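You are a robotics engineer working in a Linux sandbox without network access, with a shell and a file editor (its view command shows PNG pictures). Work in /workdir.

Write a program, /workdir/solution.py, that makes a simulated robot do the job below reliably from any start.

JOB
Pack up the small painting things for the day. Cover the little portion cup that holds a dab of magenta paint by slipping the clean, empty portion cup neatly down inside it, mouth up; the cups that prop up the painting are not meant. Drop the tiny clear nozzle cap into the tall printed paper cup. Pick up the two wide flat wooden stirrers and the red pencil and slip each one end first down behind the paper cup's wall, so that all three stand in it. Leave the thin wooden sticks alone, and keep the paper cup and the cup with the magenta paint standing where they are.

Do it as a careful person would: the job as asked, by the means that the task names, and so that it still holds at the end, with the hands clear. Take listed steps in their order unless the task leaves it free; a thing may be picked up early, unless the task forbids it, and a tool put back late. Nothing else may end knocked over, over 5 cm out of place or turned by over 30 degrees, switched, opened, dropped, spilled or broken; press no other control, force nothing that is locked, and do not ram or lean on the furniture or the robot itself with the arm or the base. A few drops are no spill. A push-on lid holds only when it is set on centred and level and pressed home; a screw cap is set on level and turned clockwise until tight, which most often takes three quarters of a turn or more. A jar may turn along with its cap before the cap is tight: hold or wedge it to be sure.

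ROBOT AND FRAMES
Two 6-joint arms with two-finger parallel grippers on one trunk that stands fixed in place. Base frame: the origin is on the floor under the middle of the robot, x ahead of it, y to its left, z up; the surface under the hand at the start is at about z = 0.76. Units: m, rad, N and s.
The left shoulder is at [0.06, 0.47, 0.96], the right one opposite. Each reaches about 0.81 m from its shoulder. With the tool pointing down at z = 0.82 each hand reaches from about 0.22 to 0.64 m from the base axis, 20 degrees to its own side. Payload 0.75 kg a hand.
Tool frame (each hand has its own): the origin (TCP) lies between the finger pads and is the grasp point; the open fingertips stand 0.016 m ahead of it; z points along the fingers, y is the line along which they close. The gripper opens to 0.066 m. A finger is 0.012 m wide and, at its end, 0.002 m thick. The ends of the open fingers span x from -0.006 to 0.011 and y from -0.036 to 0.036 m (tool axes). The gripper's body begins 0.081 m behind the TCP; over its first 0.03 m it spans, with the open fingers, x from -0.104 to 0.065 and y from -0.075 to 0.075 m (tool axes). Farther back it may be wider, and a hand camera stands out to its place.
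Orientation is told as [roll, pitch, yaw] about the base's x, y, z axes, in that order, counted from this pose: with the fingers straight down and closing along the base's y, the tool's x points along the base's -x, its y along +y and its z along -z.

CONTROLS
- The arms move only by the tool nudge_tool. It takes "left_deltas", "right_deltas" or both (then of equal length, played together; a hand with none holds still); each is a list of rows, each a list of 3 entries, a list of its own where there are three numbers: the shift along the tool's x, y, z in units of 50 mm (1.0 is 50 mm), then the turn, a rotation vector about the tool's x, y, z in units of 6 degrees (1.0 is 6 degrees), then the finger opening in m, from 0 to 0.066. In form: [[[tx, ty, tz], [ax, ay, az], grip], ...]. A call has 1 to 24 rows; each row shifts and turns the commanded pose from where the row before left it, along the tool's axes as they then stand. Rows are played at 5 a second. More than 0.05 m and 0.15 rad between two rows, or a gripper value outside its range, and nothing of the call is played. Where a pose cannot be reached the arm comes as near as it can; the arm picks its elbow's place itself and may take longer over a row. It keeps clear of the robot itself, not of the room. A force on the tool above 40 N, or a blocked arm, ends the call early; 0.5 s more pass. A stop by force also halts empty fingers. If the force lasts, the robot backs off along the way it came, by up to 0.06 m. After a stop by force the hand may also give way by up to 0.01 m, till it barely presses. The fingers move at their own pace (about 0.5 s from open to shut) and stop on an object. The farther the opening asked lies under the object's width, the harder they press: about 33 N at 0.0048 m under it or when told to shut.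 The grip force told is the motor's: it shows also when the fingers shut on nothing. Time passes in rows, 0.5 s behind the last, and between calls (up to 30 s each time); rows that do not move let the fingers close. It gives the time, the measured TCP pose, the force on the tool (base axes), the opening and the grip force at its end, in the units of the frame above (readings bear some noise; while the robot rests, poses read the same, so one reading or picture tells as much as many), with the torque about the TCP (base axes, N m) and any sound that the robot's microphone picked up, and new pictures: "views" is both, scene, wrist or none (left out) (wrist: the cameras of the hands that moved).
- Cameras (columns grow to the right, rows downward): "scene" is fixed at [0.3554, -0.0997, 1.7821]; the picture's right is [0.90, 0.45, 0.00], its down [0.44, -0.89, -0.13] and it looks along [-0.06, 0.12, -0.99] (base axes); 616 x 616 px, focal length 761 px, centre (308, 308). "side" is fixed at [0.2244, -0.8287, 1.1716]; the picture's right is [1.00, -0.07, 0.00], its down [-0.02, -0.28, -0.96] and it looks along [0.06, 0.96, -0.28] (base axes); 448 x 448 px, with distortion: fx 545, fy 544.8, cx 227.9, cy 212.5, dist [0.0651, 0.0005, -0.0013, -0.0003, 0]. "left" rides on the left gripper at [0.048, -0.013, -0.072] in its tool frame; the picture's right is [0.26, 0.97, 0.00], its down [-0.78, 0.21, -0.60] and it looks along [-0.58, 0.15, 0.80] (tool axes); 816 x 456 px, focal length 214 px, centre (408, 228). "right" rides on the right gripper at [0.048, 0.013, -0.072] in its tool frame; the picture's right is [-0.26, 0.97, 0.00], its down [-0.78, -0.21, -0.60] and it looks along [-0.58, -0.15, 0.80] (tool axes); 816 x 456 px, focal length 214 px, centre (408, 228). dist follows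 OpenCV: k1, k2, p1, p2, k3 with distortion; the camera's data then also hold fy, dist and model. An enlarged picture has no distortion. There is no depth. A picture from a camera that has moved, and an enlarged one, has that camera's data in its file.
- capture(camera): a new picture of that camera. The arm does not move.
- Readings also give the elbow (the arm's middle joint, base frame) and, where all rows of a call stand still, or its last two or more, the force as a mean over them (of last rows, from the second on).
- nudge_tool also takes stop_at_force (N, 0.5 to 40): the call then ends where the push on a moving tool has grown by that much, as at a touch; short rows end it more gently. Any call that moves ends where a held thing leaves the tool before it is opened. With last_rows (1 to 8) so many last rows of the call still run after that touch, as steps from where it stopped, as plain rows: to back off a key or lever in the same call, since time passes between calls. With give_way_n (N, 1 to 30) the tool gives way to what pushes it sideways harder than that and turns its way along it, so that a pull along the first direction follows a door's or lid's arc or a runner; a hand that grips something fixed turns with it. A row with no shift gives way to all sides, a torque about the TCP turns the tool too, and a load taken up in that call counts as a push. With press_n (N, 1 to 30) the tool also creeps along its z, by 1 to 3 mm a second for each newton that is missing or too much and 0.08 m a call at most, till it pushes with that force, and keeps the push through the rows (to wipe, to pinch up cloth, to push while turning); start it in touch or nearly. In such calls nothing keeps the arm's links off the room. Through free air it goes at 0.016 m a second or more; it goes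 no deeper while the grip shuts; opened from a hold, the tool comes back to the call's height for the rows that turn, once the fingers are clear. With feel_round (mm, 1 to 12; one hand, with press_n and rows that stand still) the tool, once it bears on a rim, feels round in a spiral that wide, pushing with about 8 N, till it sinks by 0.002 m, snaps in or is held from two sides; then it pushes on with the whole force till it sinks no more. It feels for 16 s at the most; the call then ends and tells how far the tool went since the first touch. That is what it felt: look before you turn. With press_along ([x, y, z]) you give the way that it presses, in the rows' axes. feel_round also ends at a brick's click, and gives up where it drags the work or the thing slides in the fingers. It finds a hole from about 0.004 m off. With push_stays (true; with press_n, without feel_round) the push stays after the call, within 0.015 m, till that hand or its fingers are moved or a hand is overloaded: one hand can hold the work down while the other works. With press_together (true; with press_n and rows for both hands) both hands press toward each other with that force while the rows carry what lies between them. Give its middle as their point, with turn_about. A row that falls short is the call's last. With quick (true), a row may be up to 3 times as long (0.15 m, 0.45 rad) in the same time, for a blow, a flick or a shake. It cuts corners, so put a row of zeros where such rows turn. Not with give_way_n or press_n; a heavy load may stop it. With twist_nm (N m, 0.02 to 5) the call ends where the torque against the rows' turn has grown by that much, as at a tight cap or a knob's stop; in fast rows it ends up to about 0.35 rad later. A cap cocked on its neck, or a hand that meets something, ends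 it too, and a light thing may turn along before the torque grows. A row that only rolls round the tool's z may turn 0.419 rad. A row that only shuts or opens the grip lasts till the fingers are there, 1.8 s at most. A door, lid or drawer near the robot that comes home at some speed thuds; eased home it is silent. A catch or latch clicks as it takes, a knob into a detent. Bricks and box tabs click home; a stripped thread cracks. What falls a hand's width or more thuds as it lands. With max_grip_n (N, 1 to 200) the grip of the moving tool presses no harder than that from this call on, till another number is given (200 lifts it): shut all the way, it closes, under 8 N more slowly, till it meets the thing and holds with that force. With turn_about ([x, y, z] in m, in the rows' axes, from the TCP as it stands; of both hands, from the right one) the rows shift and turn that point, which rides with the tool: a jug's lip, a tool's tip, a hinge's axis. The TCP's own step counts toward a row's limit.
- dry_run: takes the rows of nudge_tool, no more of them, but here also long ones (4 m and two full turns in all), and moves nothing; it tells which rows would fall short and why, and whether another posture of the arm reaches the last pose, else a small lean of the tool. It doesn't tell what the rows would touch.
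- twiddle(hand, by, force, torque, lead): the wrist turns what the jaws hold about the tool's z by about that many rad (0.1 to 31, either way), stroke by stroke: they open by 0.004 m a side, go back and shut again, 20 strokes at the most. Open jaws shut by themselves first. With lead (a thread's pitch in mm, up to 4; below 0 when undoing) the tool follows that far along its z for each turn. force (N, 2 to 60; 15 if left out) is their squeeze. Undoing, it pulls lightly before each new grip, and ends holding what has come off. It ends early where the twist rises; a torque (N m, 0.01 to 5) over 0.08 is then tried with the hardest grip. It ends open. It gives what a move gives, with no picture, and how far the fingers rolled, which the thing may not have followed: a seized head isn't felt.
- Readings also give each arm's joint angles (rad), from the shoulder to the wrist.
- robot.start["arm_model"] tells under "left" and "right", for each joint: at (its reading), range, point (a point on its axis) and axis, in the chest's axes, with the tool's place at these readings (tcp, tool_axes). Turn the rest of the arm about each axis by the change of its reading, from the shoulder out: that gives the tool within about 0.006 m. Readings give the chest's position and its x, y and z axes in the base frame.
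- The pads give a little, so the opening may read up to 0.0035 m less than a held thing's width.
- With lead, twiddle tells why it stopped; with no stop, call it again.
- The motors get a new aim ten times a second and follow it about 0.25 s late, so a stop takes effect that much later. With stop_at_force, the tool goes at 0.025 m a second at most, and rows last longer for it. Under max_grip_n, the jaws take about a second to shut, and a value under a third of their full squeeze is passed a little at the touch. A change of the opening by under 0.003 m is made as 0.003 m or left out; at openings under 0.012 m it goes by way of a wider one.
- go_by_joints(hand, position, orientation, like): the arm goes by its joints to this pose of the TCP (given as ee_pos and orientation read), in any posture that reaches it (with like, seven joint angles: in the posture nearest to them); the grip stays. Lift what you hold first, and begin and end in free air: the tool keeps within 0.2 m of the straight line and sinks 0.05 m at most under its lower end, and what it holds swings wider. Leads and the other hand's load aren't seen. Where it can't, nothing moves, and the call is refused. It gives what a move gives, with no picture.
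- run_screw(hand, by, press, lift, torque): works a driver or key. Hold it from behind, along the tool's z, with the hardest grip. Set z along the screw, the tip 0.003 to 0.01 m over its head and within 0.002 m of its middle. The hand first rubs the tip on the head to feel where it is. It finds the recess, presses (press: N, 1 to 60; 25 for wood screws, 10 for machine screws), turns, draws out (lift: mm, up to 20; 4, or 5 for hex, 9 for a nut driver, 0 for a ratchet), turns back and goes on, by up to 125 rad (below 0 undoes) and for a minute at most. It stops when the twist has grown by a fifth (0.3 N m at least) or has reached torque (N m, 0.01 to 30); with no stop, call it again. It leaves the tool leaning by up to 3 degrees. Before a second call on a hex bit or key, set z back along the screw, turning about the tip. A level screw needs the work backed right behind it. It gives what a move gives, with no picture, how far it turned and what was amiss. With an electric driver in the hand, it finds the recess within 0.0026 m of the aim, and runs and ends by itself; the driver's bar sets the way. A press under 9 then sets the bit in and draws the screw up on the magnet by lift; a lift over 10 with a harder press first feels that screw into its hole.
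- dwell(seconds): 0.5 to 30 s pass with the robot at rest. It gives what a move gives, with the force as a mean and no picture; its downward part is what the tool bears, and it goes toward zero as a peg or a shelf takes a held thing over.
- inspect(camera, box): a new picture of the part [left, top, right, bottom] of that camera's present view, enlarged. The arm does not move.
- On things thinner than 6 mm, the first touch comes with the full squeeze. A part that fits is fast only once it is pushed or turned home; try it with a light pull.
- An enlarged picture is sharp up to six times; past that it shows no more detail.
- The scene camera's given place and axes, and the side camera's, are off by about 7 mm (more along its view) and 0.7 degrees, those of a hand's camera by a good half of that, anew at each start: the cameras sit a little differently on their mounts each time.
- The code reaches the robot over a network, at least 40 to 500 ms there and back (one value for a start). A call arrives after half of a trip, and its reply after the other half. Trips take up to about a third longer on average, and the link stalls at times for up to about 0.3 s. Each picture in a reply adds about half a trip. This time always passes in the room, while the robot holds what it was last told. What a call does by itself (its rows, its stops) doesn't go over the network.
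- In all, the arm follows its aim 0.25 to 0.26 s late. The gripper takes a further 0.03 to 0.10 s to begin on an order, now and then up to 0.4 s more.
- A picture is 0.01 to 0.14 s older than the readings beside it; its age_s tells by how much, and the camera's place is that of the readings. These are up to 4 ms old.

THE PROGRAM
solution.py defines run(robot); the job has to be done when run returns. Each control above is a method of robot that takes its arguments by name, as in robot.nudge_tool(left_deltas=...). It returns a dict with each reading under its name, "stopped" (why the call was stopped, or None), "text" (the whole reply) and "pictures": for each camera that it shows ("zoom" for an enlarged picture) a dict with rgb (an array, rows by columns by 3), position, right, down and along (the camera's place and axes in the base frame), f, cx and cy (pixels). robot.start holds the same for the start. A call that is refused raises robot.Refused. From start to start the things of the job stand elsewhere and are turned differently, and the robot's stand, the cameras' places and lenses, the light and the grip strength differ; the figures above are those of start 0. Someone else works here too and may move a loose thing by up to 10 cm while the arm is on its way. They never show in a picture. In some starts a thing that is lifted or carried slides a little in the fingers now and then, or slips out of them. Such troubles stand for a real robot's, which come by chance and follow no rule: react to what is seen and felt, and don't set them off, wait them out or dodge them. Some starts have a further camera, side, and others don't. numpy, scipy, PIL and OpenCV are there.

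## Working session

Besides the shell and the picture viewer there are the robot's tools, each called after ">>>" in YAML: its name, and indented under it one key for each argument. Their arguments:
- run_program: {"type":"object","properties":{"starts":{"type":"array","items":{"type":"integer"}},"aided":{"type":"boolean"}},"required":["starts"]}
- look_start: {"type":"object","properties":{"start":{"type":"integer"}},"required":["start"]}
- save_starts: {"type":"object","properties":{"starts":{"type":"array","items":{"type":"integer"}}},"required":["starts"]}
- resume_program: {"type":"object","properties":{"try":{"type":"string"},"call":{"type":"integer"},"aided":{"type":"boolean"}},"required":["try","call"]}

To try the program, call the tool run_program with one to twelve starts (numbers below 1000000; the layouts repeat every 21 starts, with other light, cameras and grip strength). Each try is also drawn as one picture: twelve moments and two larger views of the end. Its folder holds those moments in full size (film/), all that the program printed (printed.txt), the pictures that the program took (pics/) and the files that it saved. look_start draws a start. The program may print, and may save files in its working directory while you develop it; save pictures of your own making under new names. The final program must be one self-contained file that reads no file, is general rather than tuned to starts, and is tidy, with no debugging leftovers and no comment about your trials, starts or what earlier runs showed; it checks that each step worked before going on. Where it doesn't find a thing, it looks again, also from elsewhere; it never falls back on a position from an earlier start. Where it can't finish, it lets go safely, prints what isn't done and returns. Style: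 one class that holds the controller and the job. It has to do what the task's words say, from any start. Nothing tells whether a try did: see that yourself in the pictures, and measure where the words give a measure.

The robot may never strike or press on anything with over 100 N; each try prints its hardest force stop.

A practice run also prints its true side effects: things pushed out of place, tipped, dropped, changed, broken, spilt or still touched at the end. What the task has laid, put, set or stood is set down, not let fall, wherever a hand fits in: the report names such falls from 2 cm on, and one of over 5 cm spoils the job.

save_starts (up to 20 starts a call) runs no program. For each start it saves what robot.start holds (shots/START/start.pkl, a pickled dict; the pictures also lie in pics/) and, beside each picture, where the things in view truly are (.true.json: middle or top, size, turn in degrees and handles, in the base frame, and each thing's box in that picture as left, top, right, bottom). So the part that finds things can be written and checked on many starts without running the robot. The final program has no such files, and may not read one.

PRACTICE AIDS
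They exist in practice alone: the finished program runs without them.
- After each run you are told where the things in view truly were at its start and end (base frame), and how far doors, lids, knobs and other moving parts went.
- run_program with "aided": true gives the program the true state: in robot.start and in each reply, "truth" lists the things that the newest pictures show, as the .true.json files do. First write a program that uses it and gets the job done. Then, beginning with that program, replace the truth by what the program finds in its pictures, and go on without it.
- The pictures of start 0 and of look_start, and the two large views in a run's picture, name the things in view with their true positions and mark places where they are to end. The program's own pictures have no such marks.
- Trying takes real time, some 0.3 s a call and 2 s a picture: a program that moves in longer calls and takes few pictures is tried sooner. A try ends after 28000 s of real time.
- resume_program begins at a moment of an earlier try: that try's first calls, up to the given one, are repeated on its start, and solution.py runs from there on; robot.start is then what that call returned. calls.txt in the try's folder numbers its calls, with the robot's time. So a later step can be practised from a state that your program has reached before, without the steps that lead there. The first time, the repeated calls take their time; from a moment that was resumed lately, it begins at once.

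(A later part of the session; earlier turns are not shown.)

```bash
cd /workdir; cat src/c_find.py
```

```text
# ---------------------------------------------------------------------------- finding things

def grid_round(centre, half, step):
    span = step * np.arange(-round(half / step), round(half / step) + 1)
    return centre + np.stack(np.meshgrid(span, span, [0.0], indexing="ij"), -1)[:, :, 0]


def log_grey(view):
    return np.log(view.rgb.mean(2, dtype=np.float32) + 10)


def edge_field(view, grid, faint):
    """The direction of rising brightness over a level grid, as complex numbers up to size one."""
    grey, seen = sample(view, log_grey(view), grid)
    grey = blur(grey, 0.7)
    slope = (cv2.Sobel(grey, -1, 0, 1) + 1j * cv2.Sobel(grey, -1, 1, 0)) / 8
    return slope / np.hypot(abs(slope), faint) * seen


def ring_score(field, radius, signed):
    """For each cell, the share of a ring round it that runs along an edge; radius is in cells."""
    span = np.arange(-int(radius) - 2, int(radius) + 3)
    offset = span[:, None] + 1j * span
    weight = np.maximum(1 - abs(abs(offset) - radius), 0)
    power = 1 if signed else 2
    kernel, field = weight / weight.sum() * np.exp(1j * power * np.angle(offset)), field ** power
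    return sum(cv2.filter2D(part(field).astype(np.float32), -1, part(kernel), borderType=cv2.BORDER_CONSTANT)
               for part in (np.real, np.imag))


def peaks(score, apart, least):
    """The cells of the local maxima, best first."""
    cells = np.argwhere((score == ndimage.maximum_filter(score, 2 * apart + 1)) & (score > least))
    return [tuple(cell) for cell in cells[np.argsort(-score[tuple(cells.T)])]]


def mean_colour(view, points):
    return sample(view, view.rgb.astype(np.float32), points[None])[0][0].mean(0)


def darkness(view, foot, shape):
    """How much darker a cup at this foot would be inside than at its rim."""
    top = foot + UP * shape.height
    floor = at_height(foot, TABLE + 0.005)
    inside = np.vstack([circle(floor, 0.3 * shape.foot), circle(top, 0.3 * shape.foot)])
    rim = circle(top, (shape.rim + shape.mouth) / 2)
    return float(np.log(mean_colour(view, rim).mean() / max(mean_colour(view, inside).mean(), 1)))


def mouth_score(view, grid, shape, faint, scales):
    """How well a rim of this shape fits at each cell of the grid, for each of some scales."""
    step = grid[1, 0, 0] - grid[0, 0, 0]
    field = edge_field(view, grid, faint)
    radius = shape.mouth if shape is PORTION else shape.rim
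    return np.array([ring_score(field, radius * k / step, signed=shape is PORTION) for k in scales])


def find_cups(view, shape):
    """Rough feet of what looks like standing cups of this shape, best first."""
    grid = grid_round(WORKPLACE + UP * shape.height, WORK_HALF, 0.001)
    score = mouth_score(view, grid, shape, 0.01, (0.98, 1, 1.02)).max(0)
    found = []
    for cell in peaks(score, 20, 0.8 if shape is PORTION else 0.3)[:10]:
        foot = at_height(grid[cell], TABLE)
        found.append((score[cell] + (shape is PAPER) * 0.3 * darkness(view, foot, shape), foot))
    return [foot for score, foot in sorted(found, key=lambda f: -f[0]) if score > 0.6]


def crest(grid, score, near):
    """The middle of the highest crest within this distance of the grid's centre, and its score."""
    centre = grid[len(grid) // 2, len(grid) // 2]
    score = score * (np.linalg.norm(grid - centre, axis=-1) <= near)
    top = grid[np.unravel_index(score.argmax(), score.shape)[-2:]]
    weight = np.maximum(score - 0.9 * score.max(), 1e-9) * (np.linalg.norm(grid - top, axis=-1) < 0.002)
    weight = weight.reshape(-1, *grid.shape[:2]).sum(0)
    return (grid * weight[..., None]).sum((0, 1)) / weight.sum(), float(score.max())


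def fit_cup(view, foot, shape, near):
    """The exact foot of a cup that stands near this one, and how well its rim shows."""
    grid = grid_round(foot + UP * shape.height, shape.rim * 1.1 + near, shape.rim / 70)
    top, score = crest(grid, mouth_score(view, grid, shape, 0.012, np.arange(0.94, 1.061, 0.015)), near)
    return at_height(top, foot[2]), score


def shows_paint(view, foot):
    """Whether the floor of a portion cup looks more magenta than the table."""
    red, yellow = np.moveaxis(tints(view), -1, 0)
    floor = np.vstack([circle(foot + UP * 0.006, radius) for radius in (0.004, 0.008, 0.012)])
    return np.percentile(sample(view, red - yellow, floor[None])[0], 75) > 0.12


def find_specks(view, hidden):
    """Places on the table where sharp edges of several directions meet, best first."""
    grid = grid_round(WORKPLACE + UP * 0.005, WORK_HALF, 0.001)
    grey = log_grey(view)
    fine = blur(grey, 0.6) - blur(grey, 1.4)
    slope = cv2.Sobel(fine, -1, 1, 0) + 1j * cv2.Sobel(fine, -1, 0, 1)
    field = (slope / np.hypot(abs(slope), 0.07)) ** 2 * ~hidden
    parts, seen = sample(view, np.dstack([abs(field), field.real, field.imag]).astype(np.float32), grid)
    close, wide = (part[..., 0] - np.hypot(part[..., 1], part[..., 2]) for part in (blur(parts, 5), blur(parts, 14)))
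    table = cv2.medianBlur(np.uint8(brightness(view) > 0.65), 7).astype(np.float32)
    score = (close - wide) * seen * (sample(view, table, grid)[0] > 0.5)
    return [at_height(grid[cell], TABLE) for cell in peaks(score, 15, 0.01)]


def find_changes(view, earlier, hidden):
    """Places on the table where a fixed camera's picture differs from an earlier one, best first."""
    grid = grid_round(WORKPLACE + UP * 0.015, WORK_HALF, 0.002)
    change = blur(log_grey(view) - log_grey(earlier), 1.0)
    change, seen = sample(view, np.minimum(abs(change - np.median(change)), 0.1) * ~hidden, grid)
    return [at_height(grid[cell], TABLE) for cell in peaks(blur(change * seen, 9), 10, 0.008)]


def tints(view):
    """Red over green and green over blue, as logarithms, with the table's own tint taken off."""
    log = np.log(view.rgb.astype(np.float32) + 10)
    tint = log[..., :2] - log[..., 1:]
    bright = (brightness(view) > 0.75) & (view.rgb.max(2) < 253)
    return tint - np.median(tint[bright], 0) if bright.any() else tint


def stick_colour(view, shape):
    """How far each pixel has the stick's colour, from 0 to 1."""
    red, yellow = np.moveaxis(tints(view), -1, 0)
    if shape is PENCIL:
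        return np.clip((red - 1.5 * np.maximum(yellow - 0.1, 0) - 0.06) / 0.16, 0, 1)
    return np.clip((yellow - 0.06) / 0.16, 0, 1) * np.clip((0.6 - red) / 0.2, 0, 1) * (brightness(view) > 0.5)


def stick_image(view, hidden, shape, grid):
    """Over a grid: 0.5 where the stick's colour shows, -0.5 where not, 0 where nothing does."""
    colour, seen = sample(view, blur(stick_colour(view, shape), 0.6), grid)
    seen &= sample(view, hidden.astype(np.float32), grid)[0] < 0.5
    return ((colour - 0.5) * seen).astype(np.float32)


def find_sticks(view, hidden, shape):
    """Rough ends of the sticks of this shape that lie on the table, best first."""
    step = 0.002
    grid = grid_round(WORKPLACE + UP * shape.thick / 2, WORK_HALF, step)
    image = stick_image(view, hidden, shape, grid)
    offsets = grid_round(np.zeros(3), shape.length / 2 + 0.012, step)
    angles, scores = np.radians(np.arange(0, 180, 2.0)), []
    for angle in angles:
        along, across = (abs(offsets @ heading(angle + turn)) for turn in (0, np.pi / 2))
        inner = (along < shape.painted / 2) & (across < shape.width / 2 - 0.001)
        outer = (along < shape.painted / 2 + 0.008) & (across < shape.width / 2 + 0.007)
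        outer &= (along > shape.painted / 2 + 0.002) | (across > shape.width / 2 + 0.002)
        scores.append(cv2.filter2D(image, -1, 1.5 * inner / inner.sum() - 0.5 * outer / outer.sum()))
    scores, found = np.array(scores), []
    while scores.max() > 0.45 and len(found) < 4:
        k, i, j = np.unravel_index(scores.argmax(), scores.shape)
        found.append(grid[i, j] + np.outer([-0.5, 0.5], heading(angles[k])) * shape.length)
        scores[:, segment_distance(grid, *found[-1]) < 0.014] = 0
    return found


def fit_stick(view, hidden, shape, ends, near):
    """The exact ends of a stick that lies near these, and the share of its length that shows."""
    step, middle, way = 0.0004, ends.mean(0), unit(ends[1] - ends[0])
    across = np.cross(UP, way)
    s, t = (step * np.arange(-round(half / step), round(half / step) + 1)
            for half in (shape.length / 2 + near + 0.005, shape.width / 2 + near + 0.005))
    image = stick_image(view, hidden, shape, middle + s[:, None, None] * way + t[:, None] * across)
    cells = 2 * round(shape.width / step / 2) + 1
    band = blur(cv2.blur(image, (cells, 5)) - 0.5 * cv2.blur(image, (cells + 16, 5)), 1.5)
    best = band.argmax(1)
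    good = (band.max(1) > 0.2) & (abs(t[best]) < near)
    if good.sum() * step < 0.02:
        return ends, 0.0
    shift, slope = least_squares(lambda x: x[0] + x[1] * s[good] - t[best[good]], [np.median(t[best[good]]), 0],
                                 loss="cauchy", f_scale=0.0005, x_scale=[0.001, 0.02]).x
    column = np.clip(np.round((shift + slope * s - t[0]) / step), 0, len(t) - 1).astype(int)
    profile = cv2.blur(image, (cells // 3, 1))[np.arange(len(s)), column]
    sums = ndimage.uniform_filter1d(profile, round(shape.painted / step), mode="constant")
    sums = np.where(abs(s) <= near, sums, -1)
    slide = s[sums > sums.max() - 0.002].mean()
    middle, way = middle + slide * way + (shift + slope * slide) * across, unit(way + slope * across)
    shown = (good & (abs(shift + slope * s - t[best]) < 0.0015)).sum() * step / shape.painted
    wrong = (profile[abs(s - slide) < shape.painted / 2] < -0.25).mean()
    return middle + np.outer([-0.5, 0.5], way) * shape.length, float(shown - 2 * wrong)


def search(score, size, count=1200):
    """The values that score best, by rounds of random draws that close in on them.

    score(draws, stage) rates many draws at once; stage runs from 0, lenient, to 2, exact.
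    Each value is expected to be 0, give or take 1.
    """
    random = np.random.default_rng(0)
    middle, cover = np.zeros(size), np.eye(size)
    for stage, number in ((0, 5), (0, 1), (0, 1), (1, 1), (1, 1), (1, 1), (2, 1), (2, 1), (2, 1)):
        draws = random.multivariate_normal(middle, cover, number * count)
        draws[0] = middle
        best = draws[np.argsort(0.01 * (draws ** 2).sum(1) - score(draws, stage))[:25]]
        best = best[np.linalg.norm(best - best[0], axis=1) < 1.5]
        middle = best.mean(0)
        cover = (best - middle).T @ (best - middle) / len(best) + cover / 8
    return middle


def fit_pose(scorer, ends, axes, spread):
    """The ends near these that the scorer rates best, and their score.

    spread tells how far the second end may shift along the axes, and the thing turn about them.
    """
    def moved(draws):
        shifts, turns = (part @ axes.T for part in np.hsplit(draws * spread, 2))
        return ends[1] + shifts[:, None] + (ends - ends[1]) @ rot(turns).swapaxes(1, 2)
    best = moved(search(lambda draws, stage: scorer(moved(draws), stage), 6)[None])
    return best[0], float(scorer(best, 2)[0])


def contour(eye, shape, ends):
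    """Points on the edges of a round thing in each of many poses, their directions and weights.

    An edge that runs on beyond the ends of the cap is not its flank, and weighs against it.
    """
    foot, top = ends[:, :1], ends[:, 1:]
    axis = unit(top - foot)
    side = unit(np.cross(axis, eye - foot))
    front = np.cross(side, axis)
    angles = np.linspace(0, 2 * np.pi, 28, endpoint=False)[:, None]
    out, tangent = np.cos(angles) * front + np.sin(angles) * side, np.cos(angles) * side - np.sin(angles) * front
    rim = top - shape.bead * axis + (shape.rim - shape.bead) * out
    bead = shape.bead * unit(np.cross(tangent, eye - rim))
    shares = np.tile(np.r_[-0.6, -0.35, np.linspace(0.08, 0.92, 8), 1.35, 1.6], 2)[:, None]
    signs = np.repeat([-1, 1], 12)[:, None]
    flank = foot + shares * (top - foot) + signs * (shape.foot + shares * (shape.wall - shape.foot)) * side
    inside = abs(shares[:, 0] - 0.5) < 0.5
    facing = ((eye - foot - shape.foot * out) * out).sum(-1) > 0
    oblique = np.minimum(4 * np.linalg.norm(np.cross(axis, unit(eye - foot)), axis=-1) ** 2, 1)
    if shape is CAP:
        weights = [np.full(facing.shape, share) for share in (0.5, 0.5, 1.0)] + [oblique * np.where(inside, 4, -6)]
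    else:
        from_top = ((eye - top) * axis).sum(-1) > 0
        weights = [from_top | facing] * 2 + [np.where(from_top, facing * oblique, 1.0), oblique * inside]
    return (np.concatenate([rim + bead, rim - bead, foot + shape.foot * out, flank], 1),
            np.concatenate([tangent] * 3 + [np.broadcast_to(axis, flank.shape)], 1), np.concatenate(weights, 1))


def outline_scorer(view, hidden, shape, near, faint=0.02):
    """A function that rates poses of a round thing, given by its ends, by the picture's edges."""
    scale = pixels_per_mm(view, near)
    grey = blur(log_grey(view), max(0.15 * scale, 0.7))
    slope = (cv2.Sobel(grey, -1, 1, 0) + 1j * cv2.Sobel(grey, -1, 0, 1)) / 8 * scale
    field = (slope / np.hypot(abs(slope), np.hypot(faint, 1.2 * blur(abs(slope), 1.5 * scale)))) ** 2 * ~hidden
    field = np.dstack([field.real, field.imag]).astype(np.float32)
    fields = [blur(field, spread * scale) for spread in (0.9, 0.4, 0.15)]

    def score(ends, stage):
        points, ways, weights = contour(view.place, shape, ends)
        values, seen = sample(view, fields[stage], points)
        way = (project(view, points + 0.0002 * ways) - project(view, points)) @ [1, 1j]
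        fits = -((values @ [1, -1j]) * (way / (abs(way) + 1e-9)) ** 2).real
        fits = np.where(weights < 0, np.maximum(fits, 0), fits)
        return (fits * seen * weights).sum(1) / np.maximum(weights, 0).sum(1)
    return score


def resting(shape, spots, yaw, tilt):
    """The ends of a round thing that rests at each of these spots, its axis tilted from upright."""
    ends = np.outer([-0.5, 0.5], heading(yaw) * np.sin(tilt) + UP * np.cos(tilt)) * shape.height
    return spots[:, None] + ends - UP * (ends[:, 2] - np.sin(tilt) * np.array(radii(shape))).min()


def lying_tilt(shape):
    return np.arctan2(shape.height, shape.rim - shape.foot)


def fit_round(view, hidden, shape, spot, near):
    """The ends of a round thing that rests near a spot either way up or on its side, and their score."""
    scorer = outline_scorer(view, hidden, shape, spot)
    spots = grid_round(spot, near, 0.0012).reshape(-1, 3)
    spots = spots[np.linalg.norm(spots - spot, axis=1) <= near]
    postures = [(0.0, [0.0]), (lying_tilt(shape), np.radians(np.arange(0, 180 if shape is CAP else 360, 7.5)))]
    fits = []
    for tilt, yaws in postures + [(np.pi, [0.0])] * (shape is PORTION):
        poses = [resting(shape, spots, yaw, tilt) for yaw in yaws]
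        best = np.concatenate(poses)[np.concatenate([scorer(part, 0) for part in poses]).argmax()]
        fits.append(fit_pose(scorer, best, np.eye(3), [0.0012, 0.0012, 0.0003, 0.01, 0.01, 0.08]))
    return max(fits, key=lambda fit: fit[1])


def stick_scorer(views, shape, near, shares, hand=()):
    """A function that rates poses of a stick by its colour in several pictures at once.

    The colour has to show at these shares of the way from the first end, and not beyond that end.
    What the hand's parts hide is left out, and what belongs to known sticks counts for nothing.
    """
    fields = []
    for view in views:
        scale = pixels_per_mm(view, near)
        hidden = grow(hull_mask(view, hand), round(5 * scale)) & grow(brightness(view) < 0.45, round(scale))
        shown = np.float32(~hidden)
        colour = blur(stick_colour(view, shape), 0.4 * scale)
        wide = cv2.dilate(colour, np.ones((2 * round(1.5 * scale) + 1,) * 2))
        *softened, middle = (blur(image * shown, spread * scale) / (blur(shown, spread * scale) + 1e-3) for image, spread
                             in ((wide, 2.5), (wide, 1.5), (wide, 1.0), (colour, 250 * shape.width)))
        fields.append([np.dstack([(0.6 * soft + 0.4 * middle) * shown, shown]) for soft in softened])

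    def score(ends, stage, known=()):
        free, way = ends[:, :1], ends[:, 1:] - ends[:, :1]
        points = free + shares[:, None] * way
        unknown = np.prod([segment_distance(points, *other) > shape.width for other in known], 0)
        values = []
        for view, field in zip(views, fields):
            ray = unit(free - view.place)
            beyond = free + unit(np.cross(ray, np.cross(ray, way))) * (shape.thick / 2 + 0.004)
            colour, shown = np.moveaxis(sample(view, field[stage], np.hstack([points, beyond]))[0], -1, 0)
            values.append(((colour[:, :-1] * unknown).sum(1) + 0.2) / (shown[:, :-1].sum(1) + 0.4) - 0.2 * colour[:, -1])
        return 0.7 * np.min(values, 0) + 0.3 * np.mean(values, 0)
    return score


def find_standing(views, paper, shape, expected, most):
    """The ends, top first, of the sticks of this shape that stand in the paper cup.

    Those beyond the expected number have to show more clearly.
    """
    feet = grid_round(paper.ends[0] + UP * PAPER.floor, PAPER.foot, 0.005).reshape(-1, 3)
    feet = feet[np.linalg.norm(feet - feet.mean(0), axis=1) < PAPER.foot - 0.003]
    rests = np.vstack([circle(paper.ends[1], PAPER.mouth - inset, 72) for inset in (0.002, 0.007, 0.014, 0.022)])
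    poses = np.array(list(product(rests, feet)))
    poses[:, 0] = poses[:, 1] + unit(poses[:, 0] - poses[:, 1]) * shape.length
    found = []
    scorer = partial(stick_scorer(views, shape, paper.ends[1], 1 - np.linspace(0.110, 0.145, 10) / shape.length), known=found)
    while len(found) < most:
        ends, score = fit_pose(scorer, poses[scorer(poses, 0).argmax()], np.eye(3), [0.004, 0.004, 0.002, 0.03, 0.03, 0])
        if score < (0.2 if len(found) < expected else 0.45):
            break
        found.append(ends)
    return found
```

```bash
cd /workdir; cat src/d_cal.py src/e_plan.py
```

```text
# ---------------------------------------------------------------------------- calibration

CHART_STEP, PATCH = 0.0015, 9
CHART = np.stack(np.meshgrid(np.arange(0.15, 0.75, CHART_STEP), np.arange(-0.46, 0.46, CHART_STEP),
                             [TABLE], indexing="ij"), -1)[:, :, 0]


def chart_point(cells):
    return CHART[0, 0] + CHART_STEP * np.concatenate([cells, np.zeros_like(cells[..., :1])], -1)


def table_pattern(view, hidden):
    """The table's fine pattern as seen from straight above, and where the picture shows it."""
    rgb, seen = sample(view, view.rgb.astype(np.float32), CHART)
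    seen &= sample(view, hidden.astype(np.float32), CHART)[0] == 0
    log = np.log(rgb + 10)
    log = np.dstack([0.5 * log.mean(2), log[..., 0] - log[..., 1], log[..., 2] - log[..., 1]])
    weight = seen.astype(np.float32)
    fine, coarse = (blur(log * weight[..., None], sigma) / (blur(weight, sigma)[..., None] + 1e-4)
                    for sigma in (1.2, 5))
    return (fine - coarse) * weight[..., None], seen


def find_marks(view, hidden, sticks):
    """Paint spots and ends of sticks in the overhead picture that a hand camera can find again."""
    pattern, seen = table_pattern(view, dark_parts(view, 0.65) | hidden)
    gx, gy = cv2.Sobel(pattern, -1, 1, 0) / 8, cv2.Sobel(pattern, -1, 0, 1) / 8
    xx, xy, yy = (blur(m.sum(2), 3) for m in (gx * gx, gx * gy, gy * gy))
    strength = np.sqrt(np.maximum((xx + yy) / 2 - np.hypot((xx - yy) / 2, xy), 0))
    inner = ndimage.minimum_filter(seen, 2 * PATCH - 3, mode="constant")
    inner[:PATCH + 1] = inner[-PATCH - 1:] = inner[:, :PATCH + 1] = inner[:, -PATCH - 1:] = False
    busy = np.linalg.norm(pattern, axis=2)
    spots = []
    for stick in sticks:
        way = unit(stick.ends[1] - stick.ends[0])
        for point in stick.ends.mean(0) + np.outer([-1, 1], way) * (stick.shape.painted / 2 - 0.002):
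            on_table = cast(view, project(view, point), TABLE)
            cell = np.clip(np.round((on_table - CHART[0, 0])[:2] / CHART_STEP), 0, np.array(inner.shape) - 1)
            spots.append((*cell.astype(int), point[2]))
    for i, j in peaks(strength * inner, 7, 0.002):
        ring = np.round(circle(np.array([i, j, 0]), PATCH + 1)[:, :2]).astype(int)
        alone = np.median(busy[tuple(ring.T)]) < 0.35 * busy[i - 3:i + 4, j - 3:j + 4].max()
        if alone and all(segment_distance(CHART[i, j], *stick.ends) > 0.02 for stick in sticks):
            spots.append((i, j, TABLE))
    return [Record(cell=np.array([i, j]), pixel=project(view, CHART[i, j]), z=z,
                   patch=pattern[i - PATCH:i + PATCH + 1, j - PATCH:j + PATCH + 1])
            for i, j, z in spots if inner[i, j]][:60]


def likeness(view, hidden, marks, reach):
    """For each mark, how well the picture matches it at shifts of up to reach cells."""
    pattern, seen = table_pattern(view, hidden)
    side = 2 * PATCH + 1
    pattern = np.pad(pattern, ((reach + PATCH,) * 2,) * 2 + ((0, 0),))
    energy = cv2.boxFilter((pattern ** 2).sum(2), -1, (side, side), normalize=False)[PATCH:-PATCH, PATCH:-PATCH]
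    whole = np.pad(cv2.blur(seen.astype(np.float32), (side - 4, side - 4)) > 0.97, reach)
    scores = []
    for mark in marks:
        i, j = mark.cell
        window = np.s_[i:i + 2 * reach + 1, j:j + 2 * reach + 1]
        area = pattern[i:i + 2 * reach + side, j:j + 2 * reach + side]
        own = (mark.patch ** 2).sum()
        theirs = np.maximum(energy[window], 0.2 * own)
        score = cv2.matchTemplate(area, mark.patch, cv2.TM_CCORR) / np.sqrt(own * theirs)
        scores.append(score * np.sqrt(np.minimum(1, 5 * own / theirs)) * whole[window])
    return np.array(scores)


def summit(score):
    """Where a score peaks, to a fraction of a cell; None if that is at its border."""
    i, j = np.unravel_index(score.argmax(), score.shape)
    s = score[max(i - 1, 0):i + 2, max(j - 1, 0):j + 2]
    if s.shape != (3, 3) or s.min() <= 0:
        return None
    cross = (s[2, 2] + s[0, 0] - s[2, 0] - s[0, 2]) / 4
    bend = np.array([[s[2, 1] + s[0, 1] - 2 * s[1, 1], cross], [cross, s[1, 2] + s[1, 0] - 2 * s[1, 1]]])
    if np.linalg.det(bend) <= 0:
        return None
    slope = np.array([s[2, 1] - s[0, 1], s[1, 2] - s[1, 0]]) / 2
    return np.array([i, j]) - np.clip(np.linalg.solve(bend, slope), -1, 1)


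def match_marks(view, hidden, marks, reach):
    """The marks that the picture shows near their expected places, and their pixels in it."""
    found, pixels = [], []
    for mark, score in zip(marks, likeness(view, hidden, marks, reach)):
        top = summit(score)
        if top is not None and score.max() > 0.7:
            found.append(mark)
            pixels.append(project(view, chart_point(mark.cell + top - reach)))
    return found, np.array(pixels).reshape(-1, 2)


def align_roughly(view, hidden, marks):
    """The view, turned and shifted so that it fits the marks; it may be many degrees off."""
    reach = 55
    scores = np.maximum(likeness(view, hidden, marks, reach) - 0.4, 0) ** 2
    scores = ndimage.uniform_filter(ndimage.maximum_filter(scores, (1, 11, 11)), (1, 5, 5))
    points = chart_point(np.array([mark.cell for mark in marks], float))
    turns = rot(np.radians(list(product(np.arange(-12, 12.1, 1.2), repeat=3))))
    ray = (points - view.place) @ turns
    seen_at = view.place + ray * (TABLE - view.place[2]) / np.minimum(ray[..., 2:], -1e-3)
    cells = np.clip(np.round((seen_at - points)[..., :2] / CHART_STEP), -reach, reach).astype(int)
    votes = scores[np.arange(len(marks)), cells[..., 0] + reach, cells[..., 1] + reach]
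    view = placed(view, view.place, turns[(votes * (abs(cells) < reach).all(-1)).sum(1).argmax()] @ view.axes)
    for reach in (12, 7):
        found, pixels = match_marks(view, hidden, marks, reach)
        if len(found) < 4:
            break
        points = chart_point(np.array([mark.cell for mark in found], float))
        fit = least_squares(lambda e: np.r_[(project(shifted(view, e), points) - pixels).ravel(), e * 50],
                            np.zeros(6), loss="cauchy", f_scale=2, x_scale=0.01)
        view = shifted(view, fit.x)
    return view


def tip_in_camera(arm, views, width):
    """The middle between the open fingertips in the camera's frame, from their inner corners.

    The fingers are what stays dark in all of these pictures.
    """
    view = Record(**{**vars(views[0]), "rgb": np.max([view.rgb for view in views], 0)})
    corners = TIP + np.array([[TIP_HALF_WIDTH, -width / 2, 0], [TIP_HALF_WIDTH, width / 2, 0]])
    local = (corners - TIP) @ arm.camera_axes
    dark = cv2.morphologyEx((brightness(view) < 0.52).astype(np.uint8), cv2.MORPH_OPEN, np.ones((3, 3)))
    _, labels = cv2.connectedComponents(dark)
    found = []
    for side, corner in zip((-1, 1), local):
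        def pixel(offset):
            point = arm.tip_in_camera + corner + np.array(offset) @ arm.camera_axes
            return view.centre + view.f * point[:2] / point[2]
        expected = pixel([0, 0, 0])
        u, v = np.clip(pixel([-0.003, side * 0.009, -0.022]), 0, np.array(dark.shape[::-1]) - 1).astype(int)
        finger = np.argwhere((labels == labels[v, u]) & (dark > 0))[:, ::-1]
        finger = finger[np.linalg.norm(finger - expected, axis=1) < 0.15 * view.f]
        if len(finger) < 100:
            return arm.tip_in_camera
        outward = unit(pixel([0.001, -side * 0.001, 0]) - expected)
        found.append(finger[np.argsort(finger @ outward)[-3:]].mean(0) + outward)

    def misses(tip):
        points = tip + local
        return (view.centre + view.f * points[:, :2] / points[:, 2:] - found).ravel()
    fit = least_squares(misses, arm.tip_in_camera, x_scale=0.001)
    return fit.x if abs(fit.fun).max() < 0.012 * view.f else arm.tip_in_camera


def adjust(arms, scene, sightings, start):
    """Errors of the overhead camera and of both arms that best explain all sightings of marks.

    Also returns each sighting's misses, in units of what is to be expected.
    """
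    doubt = np.r_[SCENE_DOUBT, ARM_DOUBT, ARM_DOUBT]
    groups = []
    for k, arm in enumerate(arms):
        own = [s for s in sightings if s.arm is arm]
        if own:
            which = np.concatenate([np.full(len(s.z), i) for i, s in enumerate(own)])
            groups.append((arm, slice(6 + 18 * k, 24 + 18 * k), np.array([s.q for s in own]), which,
                           *(np.concatenate([getattr(s, key) for s in own])
                             for key in ("overhead", "z", "seen", "doubt"))))

    def misses(x):
        error, out = x * doubt, []
        for arm, part, q, which, overhead, z, seen, spread in groups:
            places, axes = camera_pose(arm, q, error[part])
            points = cast(shifted(scene, error[:6]), overhead, z)
            local = np.einsum("ki,kij->kj", points - places[which], axes[which])
            out.append((local[:, :2] / np.maximum(local[:, 2:], 0.01) - seen) / spread[:, None])
        return np.vstack(out)

    def softened(x, width):
        miss = misses(x)
        size = np.maximum((miss ** 2).sum(1, keepdims=True) / width ** 2, 1e-9)
        return np.r_[(miss * np.sqrt(np.log1p(size) / size)).ravel(), x]
    x = start / doubt
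    for width in (8.0, 2.0):
        x = least_squares(softened, x, args=(width,), ftol=1e-4, max_nfev=30).x
    return x * doubt, np.linalg.norm(misses(x), axis=1)


def sighting(arm, q, view, marks, pixels):
    z = np.array([mark.z for mark in marks])
    depth = (cast(view, pixels, z) - view.place) @ view.axes[:, 2]
    return Record(arm=arm, q=q, overhead=np.array([mark.pixel for mark in marks]), z=z,
                  seen=(pixels - view.centre) / view.f, doubt=np.hypot(0.002, 0.0005 / np.maximum(depth, 0.03)))


# ---------------------------------------------------------------------------- planning

def hand_parts(width):
    """The hand as tapered boxes, each by its front and its back: x from, x to, |y| from, |y| to, z."""
    w = width / 2
    return np.array([
        [[-0.005, 0.009, w, w + 0.002, 0.016], [-0.028, 0.028, w, w + 0.022, -0.040]],      # fingers
        [[-0.028, 0.028, w, w + 0.022, -0.040], [-0.028, 0.028, w, w + 0.022, -0.075]],
        [[-0.032, 0.032, 0.0, 0.076, -0.075], [-0.032, 0.032, 0.0, 0.076, -0.110]],         # their rail
        [[0.030, 0.066, 0.0, 0.026, -0.063], [0.030, 0.066, 0.0, 0.026, -0.095]],           # cameras
        [[-0.105, -0.03, 0.0, 0.024, -0.081], [-0.122, -0.03, 0.0, 0.024, -0.142]],
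        [[-0.045, 0.045, 0.0, 0.045, -0.110], [-0.045, 0.045, 0.0, 0.045, -0.240]]])        # wrist


def hand_corners(width):
    return np.array([[[face[i], sign * face[3], face[4]] for face in part for i in (0, 1) for sign in (-1, 1)]
                     for part in hand_parts(width)])


def clearance(place, axes, width, points, load=None):
    """For each tool pose, how far the hand and its load stay from the points and the table.

    The fingers and the load may touch the table; the rest counts as 0.02 nearer to it than it is.
    """
    near = np.linalg.norm(points - place.mean(0), axis=1) < 0.28 + np.ptp(place, axis=0).max()
    local = ((points[near] - place[:, None]) @ axes).astype(np.float32)
    x, y, z = local[..., 0], abs(local[..., 1]), local[..., 2]
    heights = place[:, 2:] + axes[:, 2] @ hand_corners(width).reshape(-1, 3).T - TABLE
    gap = np.minimum(0.02 + 3 * heights[:, :16].min(1), heights[:, 16:].min(1) - 0.02)
    for front, back in hand_parts(width).astype(np.float32):
        share = np.clip((z - front[4]) / (back[4] - front[4]), 0, 1)
        x0, x1, y0, y1, z0 = (a + share * (b - a) for a, b in zip(front, back))
        square = (x - np.clip(x, x0, x1)) ** 2 + (y - np.clip(y, y0, y1)) ** 2 + (z - z0) ** 2
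        gap = np.minimum(gap, np.sqrt(square.min(1, initial=1)))
    if load:
        way, length = unit(load.ends[1] - load.ends[0]), np.linalg.norm(load.ends[1] - load.ends[0])
        side = unit(np.array([0, 1, 0]) - way[1] * way)
        offset = abs((local - load.ends.mean(0)) @ np.array([way, side, np.cross(way, side)]).T)
        apart = np.linalg.norm(np.maximum(offset - np.array([length, load.shape.width, load.shape.thick]) / 2, 0), axis=-1)
        gap = np.minimum(gap, apart.min(1, initial=1) * 1.5)
    return gap


def surface(thing):
    """Points all over a thing."""
    first, last = thing.ends
    shares = np.linspace(0, 1, int(np.linalg.norm(last - first) / 0.008) + 2)
    if is_flat(thing):
        side = unit(np.cross(UP, last - first)) * thing.shape.width / 2
        return np.vstack([first + np.outer(shares, last - first) + k * side for k in (-1, 1)])
    return np.vstack([circle(first + share * (last - first), radius, max(int(radius / 0.0011), 4), last - first)
                      for share, radius in zip(shares, np.interp(shares, [0, 1], radii(thing.shape)))])


def fixed_obstacles(view):
    """Points on the robot's platform and over the tray and jars at the back of the table."""
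    stand = np.array(list(product(STAND_FRONT - np.array([0, 0.03, 0.06]), np.arange(-0.5, 0.5, 0.02), [STAND_TOP])))
    grid = grid_round(WORKPLACE + UP * 0.02, WORK_HALF, 0.015)
    dark, seen = sample(view, dark_parts(view, 0.6).astype(np.float32), grid)
    taken = (dark > 0.5) & seen & (grid[..., 0] > WORKPLACE[0])
    inner = ndimage.binary_erosion(ndimage.binary_closing(taken, iterations=2), iterations=3)
    sparse = np.indices(taken.shape).sum(0) % 3 == 0
    return np.vstack([stand, grid[taken & ~inner] + UP * 0.02, grid[inner & sparse] + UP * 0.045])


def rate(arm, places, axes, width, points, load=None, enough=0.015):
    """Marks for ways of the tool, given by some places on each; 0 is best and below -1 is unfit."""
    margin = joint_margin(joints_for(arm, places, axes[:, None])).min(1)
    marks = np.full(len(axes), -9.0)
    fit = np.flatnonzero(margin > 0)
    for part in np.array_split(fit, len(fit) // 40 + 1) if len(fit) else []:
        gap = np.min([clearance(places[part, k], axes[part], width, points, load) for k in range(places.shape[1])], 0)
        marks[part] = -1.5 * np.maximum(1 - gap / enough, 0) ** 2 - 0.4 * np.maximum(1 - margin[part] / 0.25, 0) ** 2
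    return marks - misgiving(arm, places[:, 0], axes)


def misgiving(arm, places, axes):
    """What it costs in marks to use this arm again, the more so where it had a setback."""
    alike = [np.exp(((axes * old_axes).sum((1, 2)) - 3) / 0.3 - ((places - place) ** 2).sum(1) / 0.03)
             for place, old_axes in arm.setbacks]
    return 0.5 * np.tanh(0.15 * len(alike) + 0.6 * sum(alike))


def detour(arm, start, places, axes):
    """What it costs in marks to get from the joint angles start to these poses."""
    return 0.012 * ((joints_for(arm, places, axes) - start) ** 2).sum(-1)


def above(places, heights):
    return places[:, None] + np.outer(heights, UP)


def stepped_back(arm, place, axes):
    """A place beside this one from which the hand's camera sees it past the fingers, if in reach."""
    back = place - 0.022 * unit(at_height(axes[:, 0], 0))
    return back if joint_margin(joints_for(arm, back, axes)) > 0 else place


def grasps(arm, spot, frame, hold, width, points):
    """Ways to bring the point hold of the tool down to a spot, by lean and by yaw in a frame."""
    yaws, leans = np.meshgrid(np.radians(np.arange(-180, 180, 10.0)), np.radians(np.arange(-50, 51, 5.0)))
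    axes = frame @ tool_axes(yaws.ravel(), leans.ravel())
    marks = rate(arm, above(spot - axes @ hold, [0, 0.04, 0.09]), axes, width, points)
    return Record(yaws=yaws, leans=leans, axes=axes.reshape(*yaws.shape, 3, 3), marks=marks.reshape(yaws.shape))


def cap_drops(arm, start, paper, hold, points):
    """Ways to bring the held cap down into the paper cup's mouth, and their marks.

    Off the middle is better, for that leaves room for the sticks.
    """
    yaws, leans, depths, asides = np.array(list(product(
        np.radians(np.arange(-180, 180, 20.0)), np.radians(np.arange(-60, 31, 10.0)),
        [0.008, 0.018, 0.028, 0.038], [-0.012, -0.006, 0.0, 0.006, 0.012]))).T
    axes = tool_axes(yaws, leans)
    spots = paper.ends[1] - depths[:, None] * UP + asides[:, None] * heading(yaws)
    places = (spots - axes @ hold)[:, None] + np.outer(depths + 0.03, [0, 1])[..., None] * UP
    marks = rate(arm, places, axes, CAP.width + 0.01, points, enough=0.012) - detour(arm, start, places[:, 1], axes)
    return Record(places=places, axes=axes, marks=marks + 8 * depths + 14 * abs(asides) - 0.4)


def lookout(arm, spot, points):
    """The tool's pose that puts its camera about at this spot, looking down; None if there is none."""
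    yaws, leans, inwards = np.array(list(product(
        np.radians(np.arange(-180, 180, 15.0)), np.radians(np.arange(0, 31, 10.0)), [0.0, 0.02, 0.04]))).T
    axes = tool_axes(yaws, leans)
    spots = spot + np.outer(inwards, unit(at_height(arm.shoulder - spot, 0)))
    places = spots - axes @ (TIP - arm.camera_axes @ arm.tip_in_camera)
    marks = rate(arm, places[:, None], axes, OPEN, points) - detour(arm, arm.q, places, axes)
    best = (marks - 2 * (leans - 0.25) ** 2 - 6 * inwards).argmax()
    return (places[best], axes[best]) if marks[best] > -1 else None


def stick_grasp(stick, end, side, lean):
    """The tool's pose for pinching a lying stick near an end. The rest points to side of its x."""
    way = unit(stick.ends[1 - end] - stick.ends[end])
    axes = tool_axes(np.arctan2(-side * way[1], -side * way[0]), side * lean)
    spot = stick.ends[end] + way * STICK_INSET
    return at_height(spot, TABLE + TIP_HALF_WIDTH * abs(np.sin(lean))) - axes @ TIP, axes


def insertions(arm, start, paper, load, width, points):
    """Ways to lower a held stick into the paper cup, leaning to its wall, and their marks."""
    towards, tilt, out, roll = np.array(list(product(
        np.radians(np.arange(-180, 180, 20.0)), np.radians([7, 11, 15]), [0.0, 0.005, 0.010, 0.015],
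        np.radians(np.arange(0, 360, 15.0))))).T
    down = -np.cos(tilt)[:, None] * UP - np.sin(tilt)[:, None] * heading(towards)
    across = heading(towards + np.pi / 2)
    across = np.cos(roll)[:, None] * across + np.sin(roll)[:, None] * np.cross(down, across)
    way = unit(load.ends[1] - load.ends[0])
    closing = unit(np.array([0, 1, 0]) - way[1] * way)
    axes = np.stack([down, across, np.cross(down, across)], -1) @ np.array([way, closing, np.cross(way, closing)])
    foot = paper.ends[0] + UP * (PAPER.floor + STICK_DROP) + out[:, None] * heading(towards)
    places = above(foot - axes @ load.ends[1], [0, 0.025, PAPER.height + 0.004])
    marks = rate(arm, places, axes, width, points, load) - detour(arm, start, places[:, 2], axes)
    marks += 0.06 * np.cos(towards) + tilt + 8 * out - 0.35
    return Record(places=places, axes=axes, towards=towards, tilt=tilt, foot=foot, down=down, marks=marks)


def route(arm, goal, points):
    """Joint angles from where the arm is to the goal, arching over what is in the way."""
    shares = np.linspace(0, 1, 31)[:, None]
    tight = []
    for arch in (0.0, 0.08, 0.16, 0.28, 0.42, 0.6):
        path = arm.q + shares * (goal - arm.q)
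        path[:, 1] -= arch * np.sin(np.pi * shares[:, 0]) ** 0.7
        place, axes = true_pose(arm, path, arm.error)
        gap = clearance(place, axes, arm.grip if not arm.load else arm.width, points, arm.load)
        reaching = np.vstack([TIP, arm.load.ends]) if arm.load else TIP[None]
        gap = np.minimum(gap, (place[:, 2:] + axes[:, 2] @ reaching.T).min(1) - TABLE)
        rise = 0.03 * np.minimum(shares[:, 0] * 4, 1)
        short = (np.minimum(np.minimum(gap[0] + rise, gap[-1] + rise[::-1]), 0.03) - gap).max()
        if short < 0.004:
            return path
        if gap.min() > 0:
            tight.append((short + 0.02 * arch, path))
    return min(tight, key=lambda option: option[0])[1] if tight else None
```

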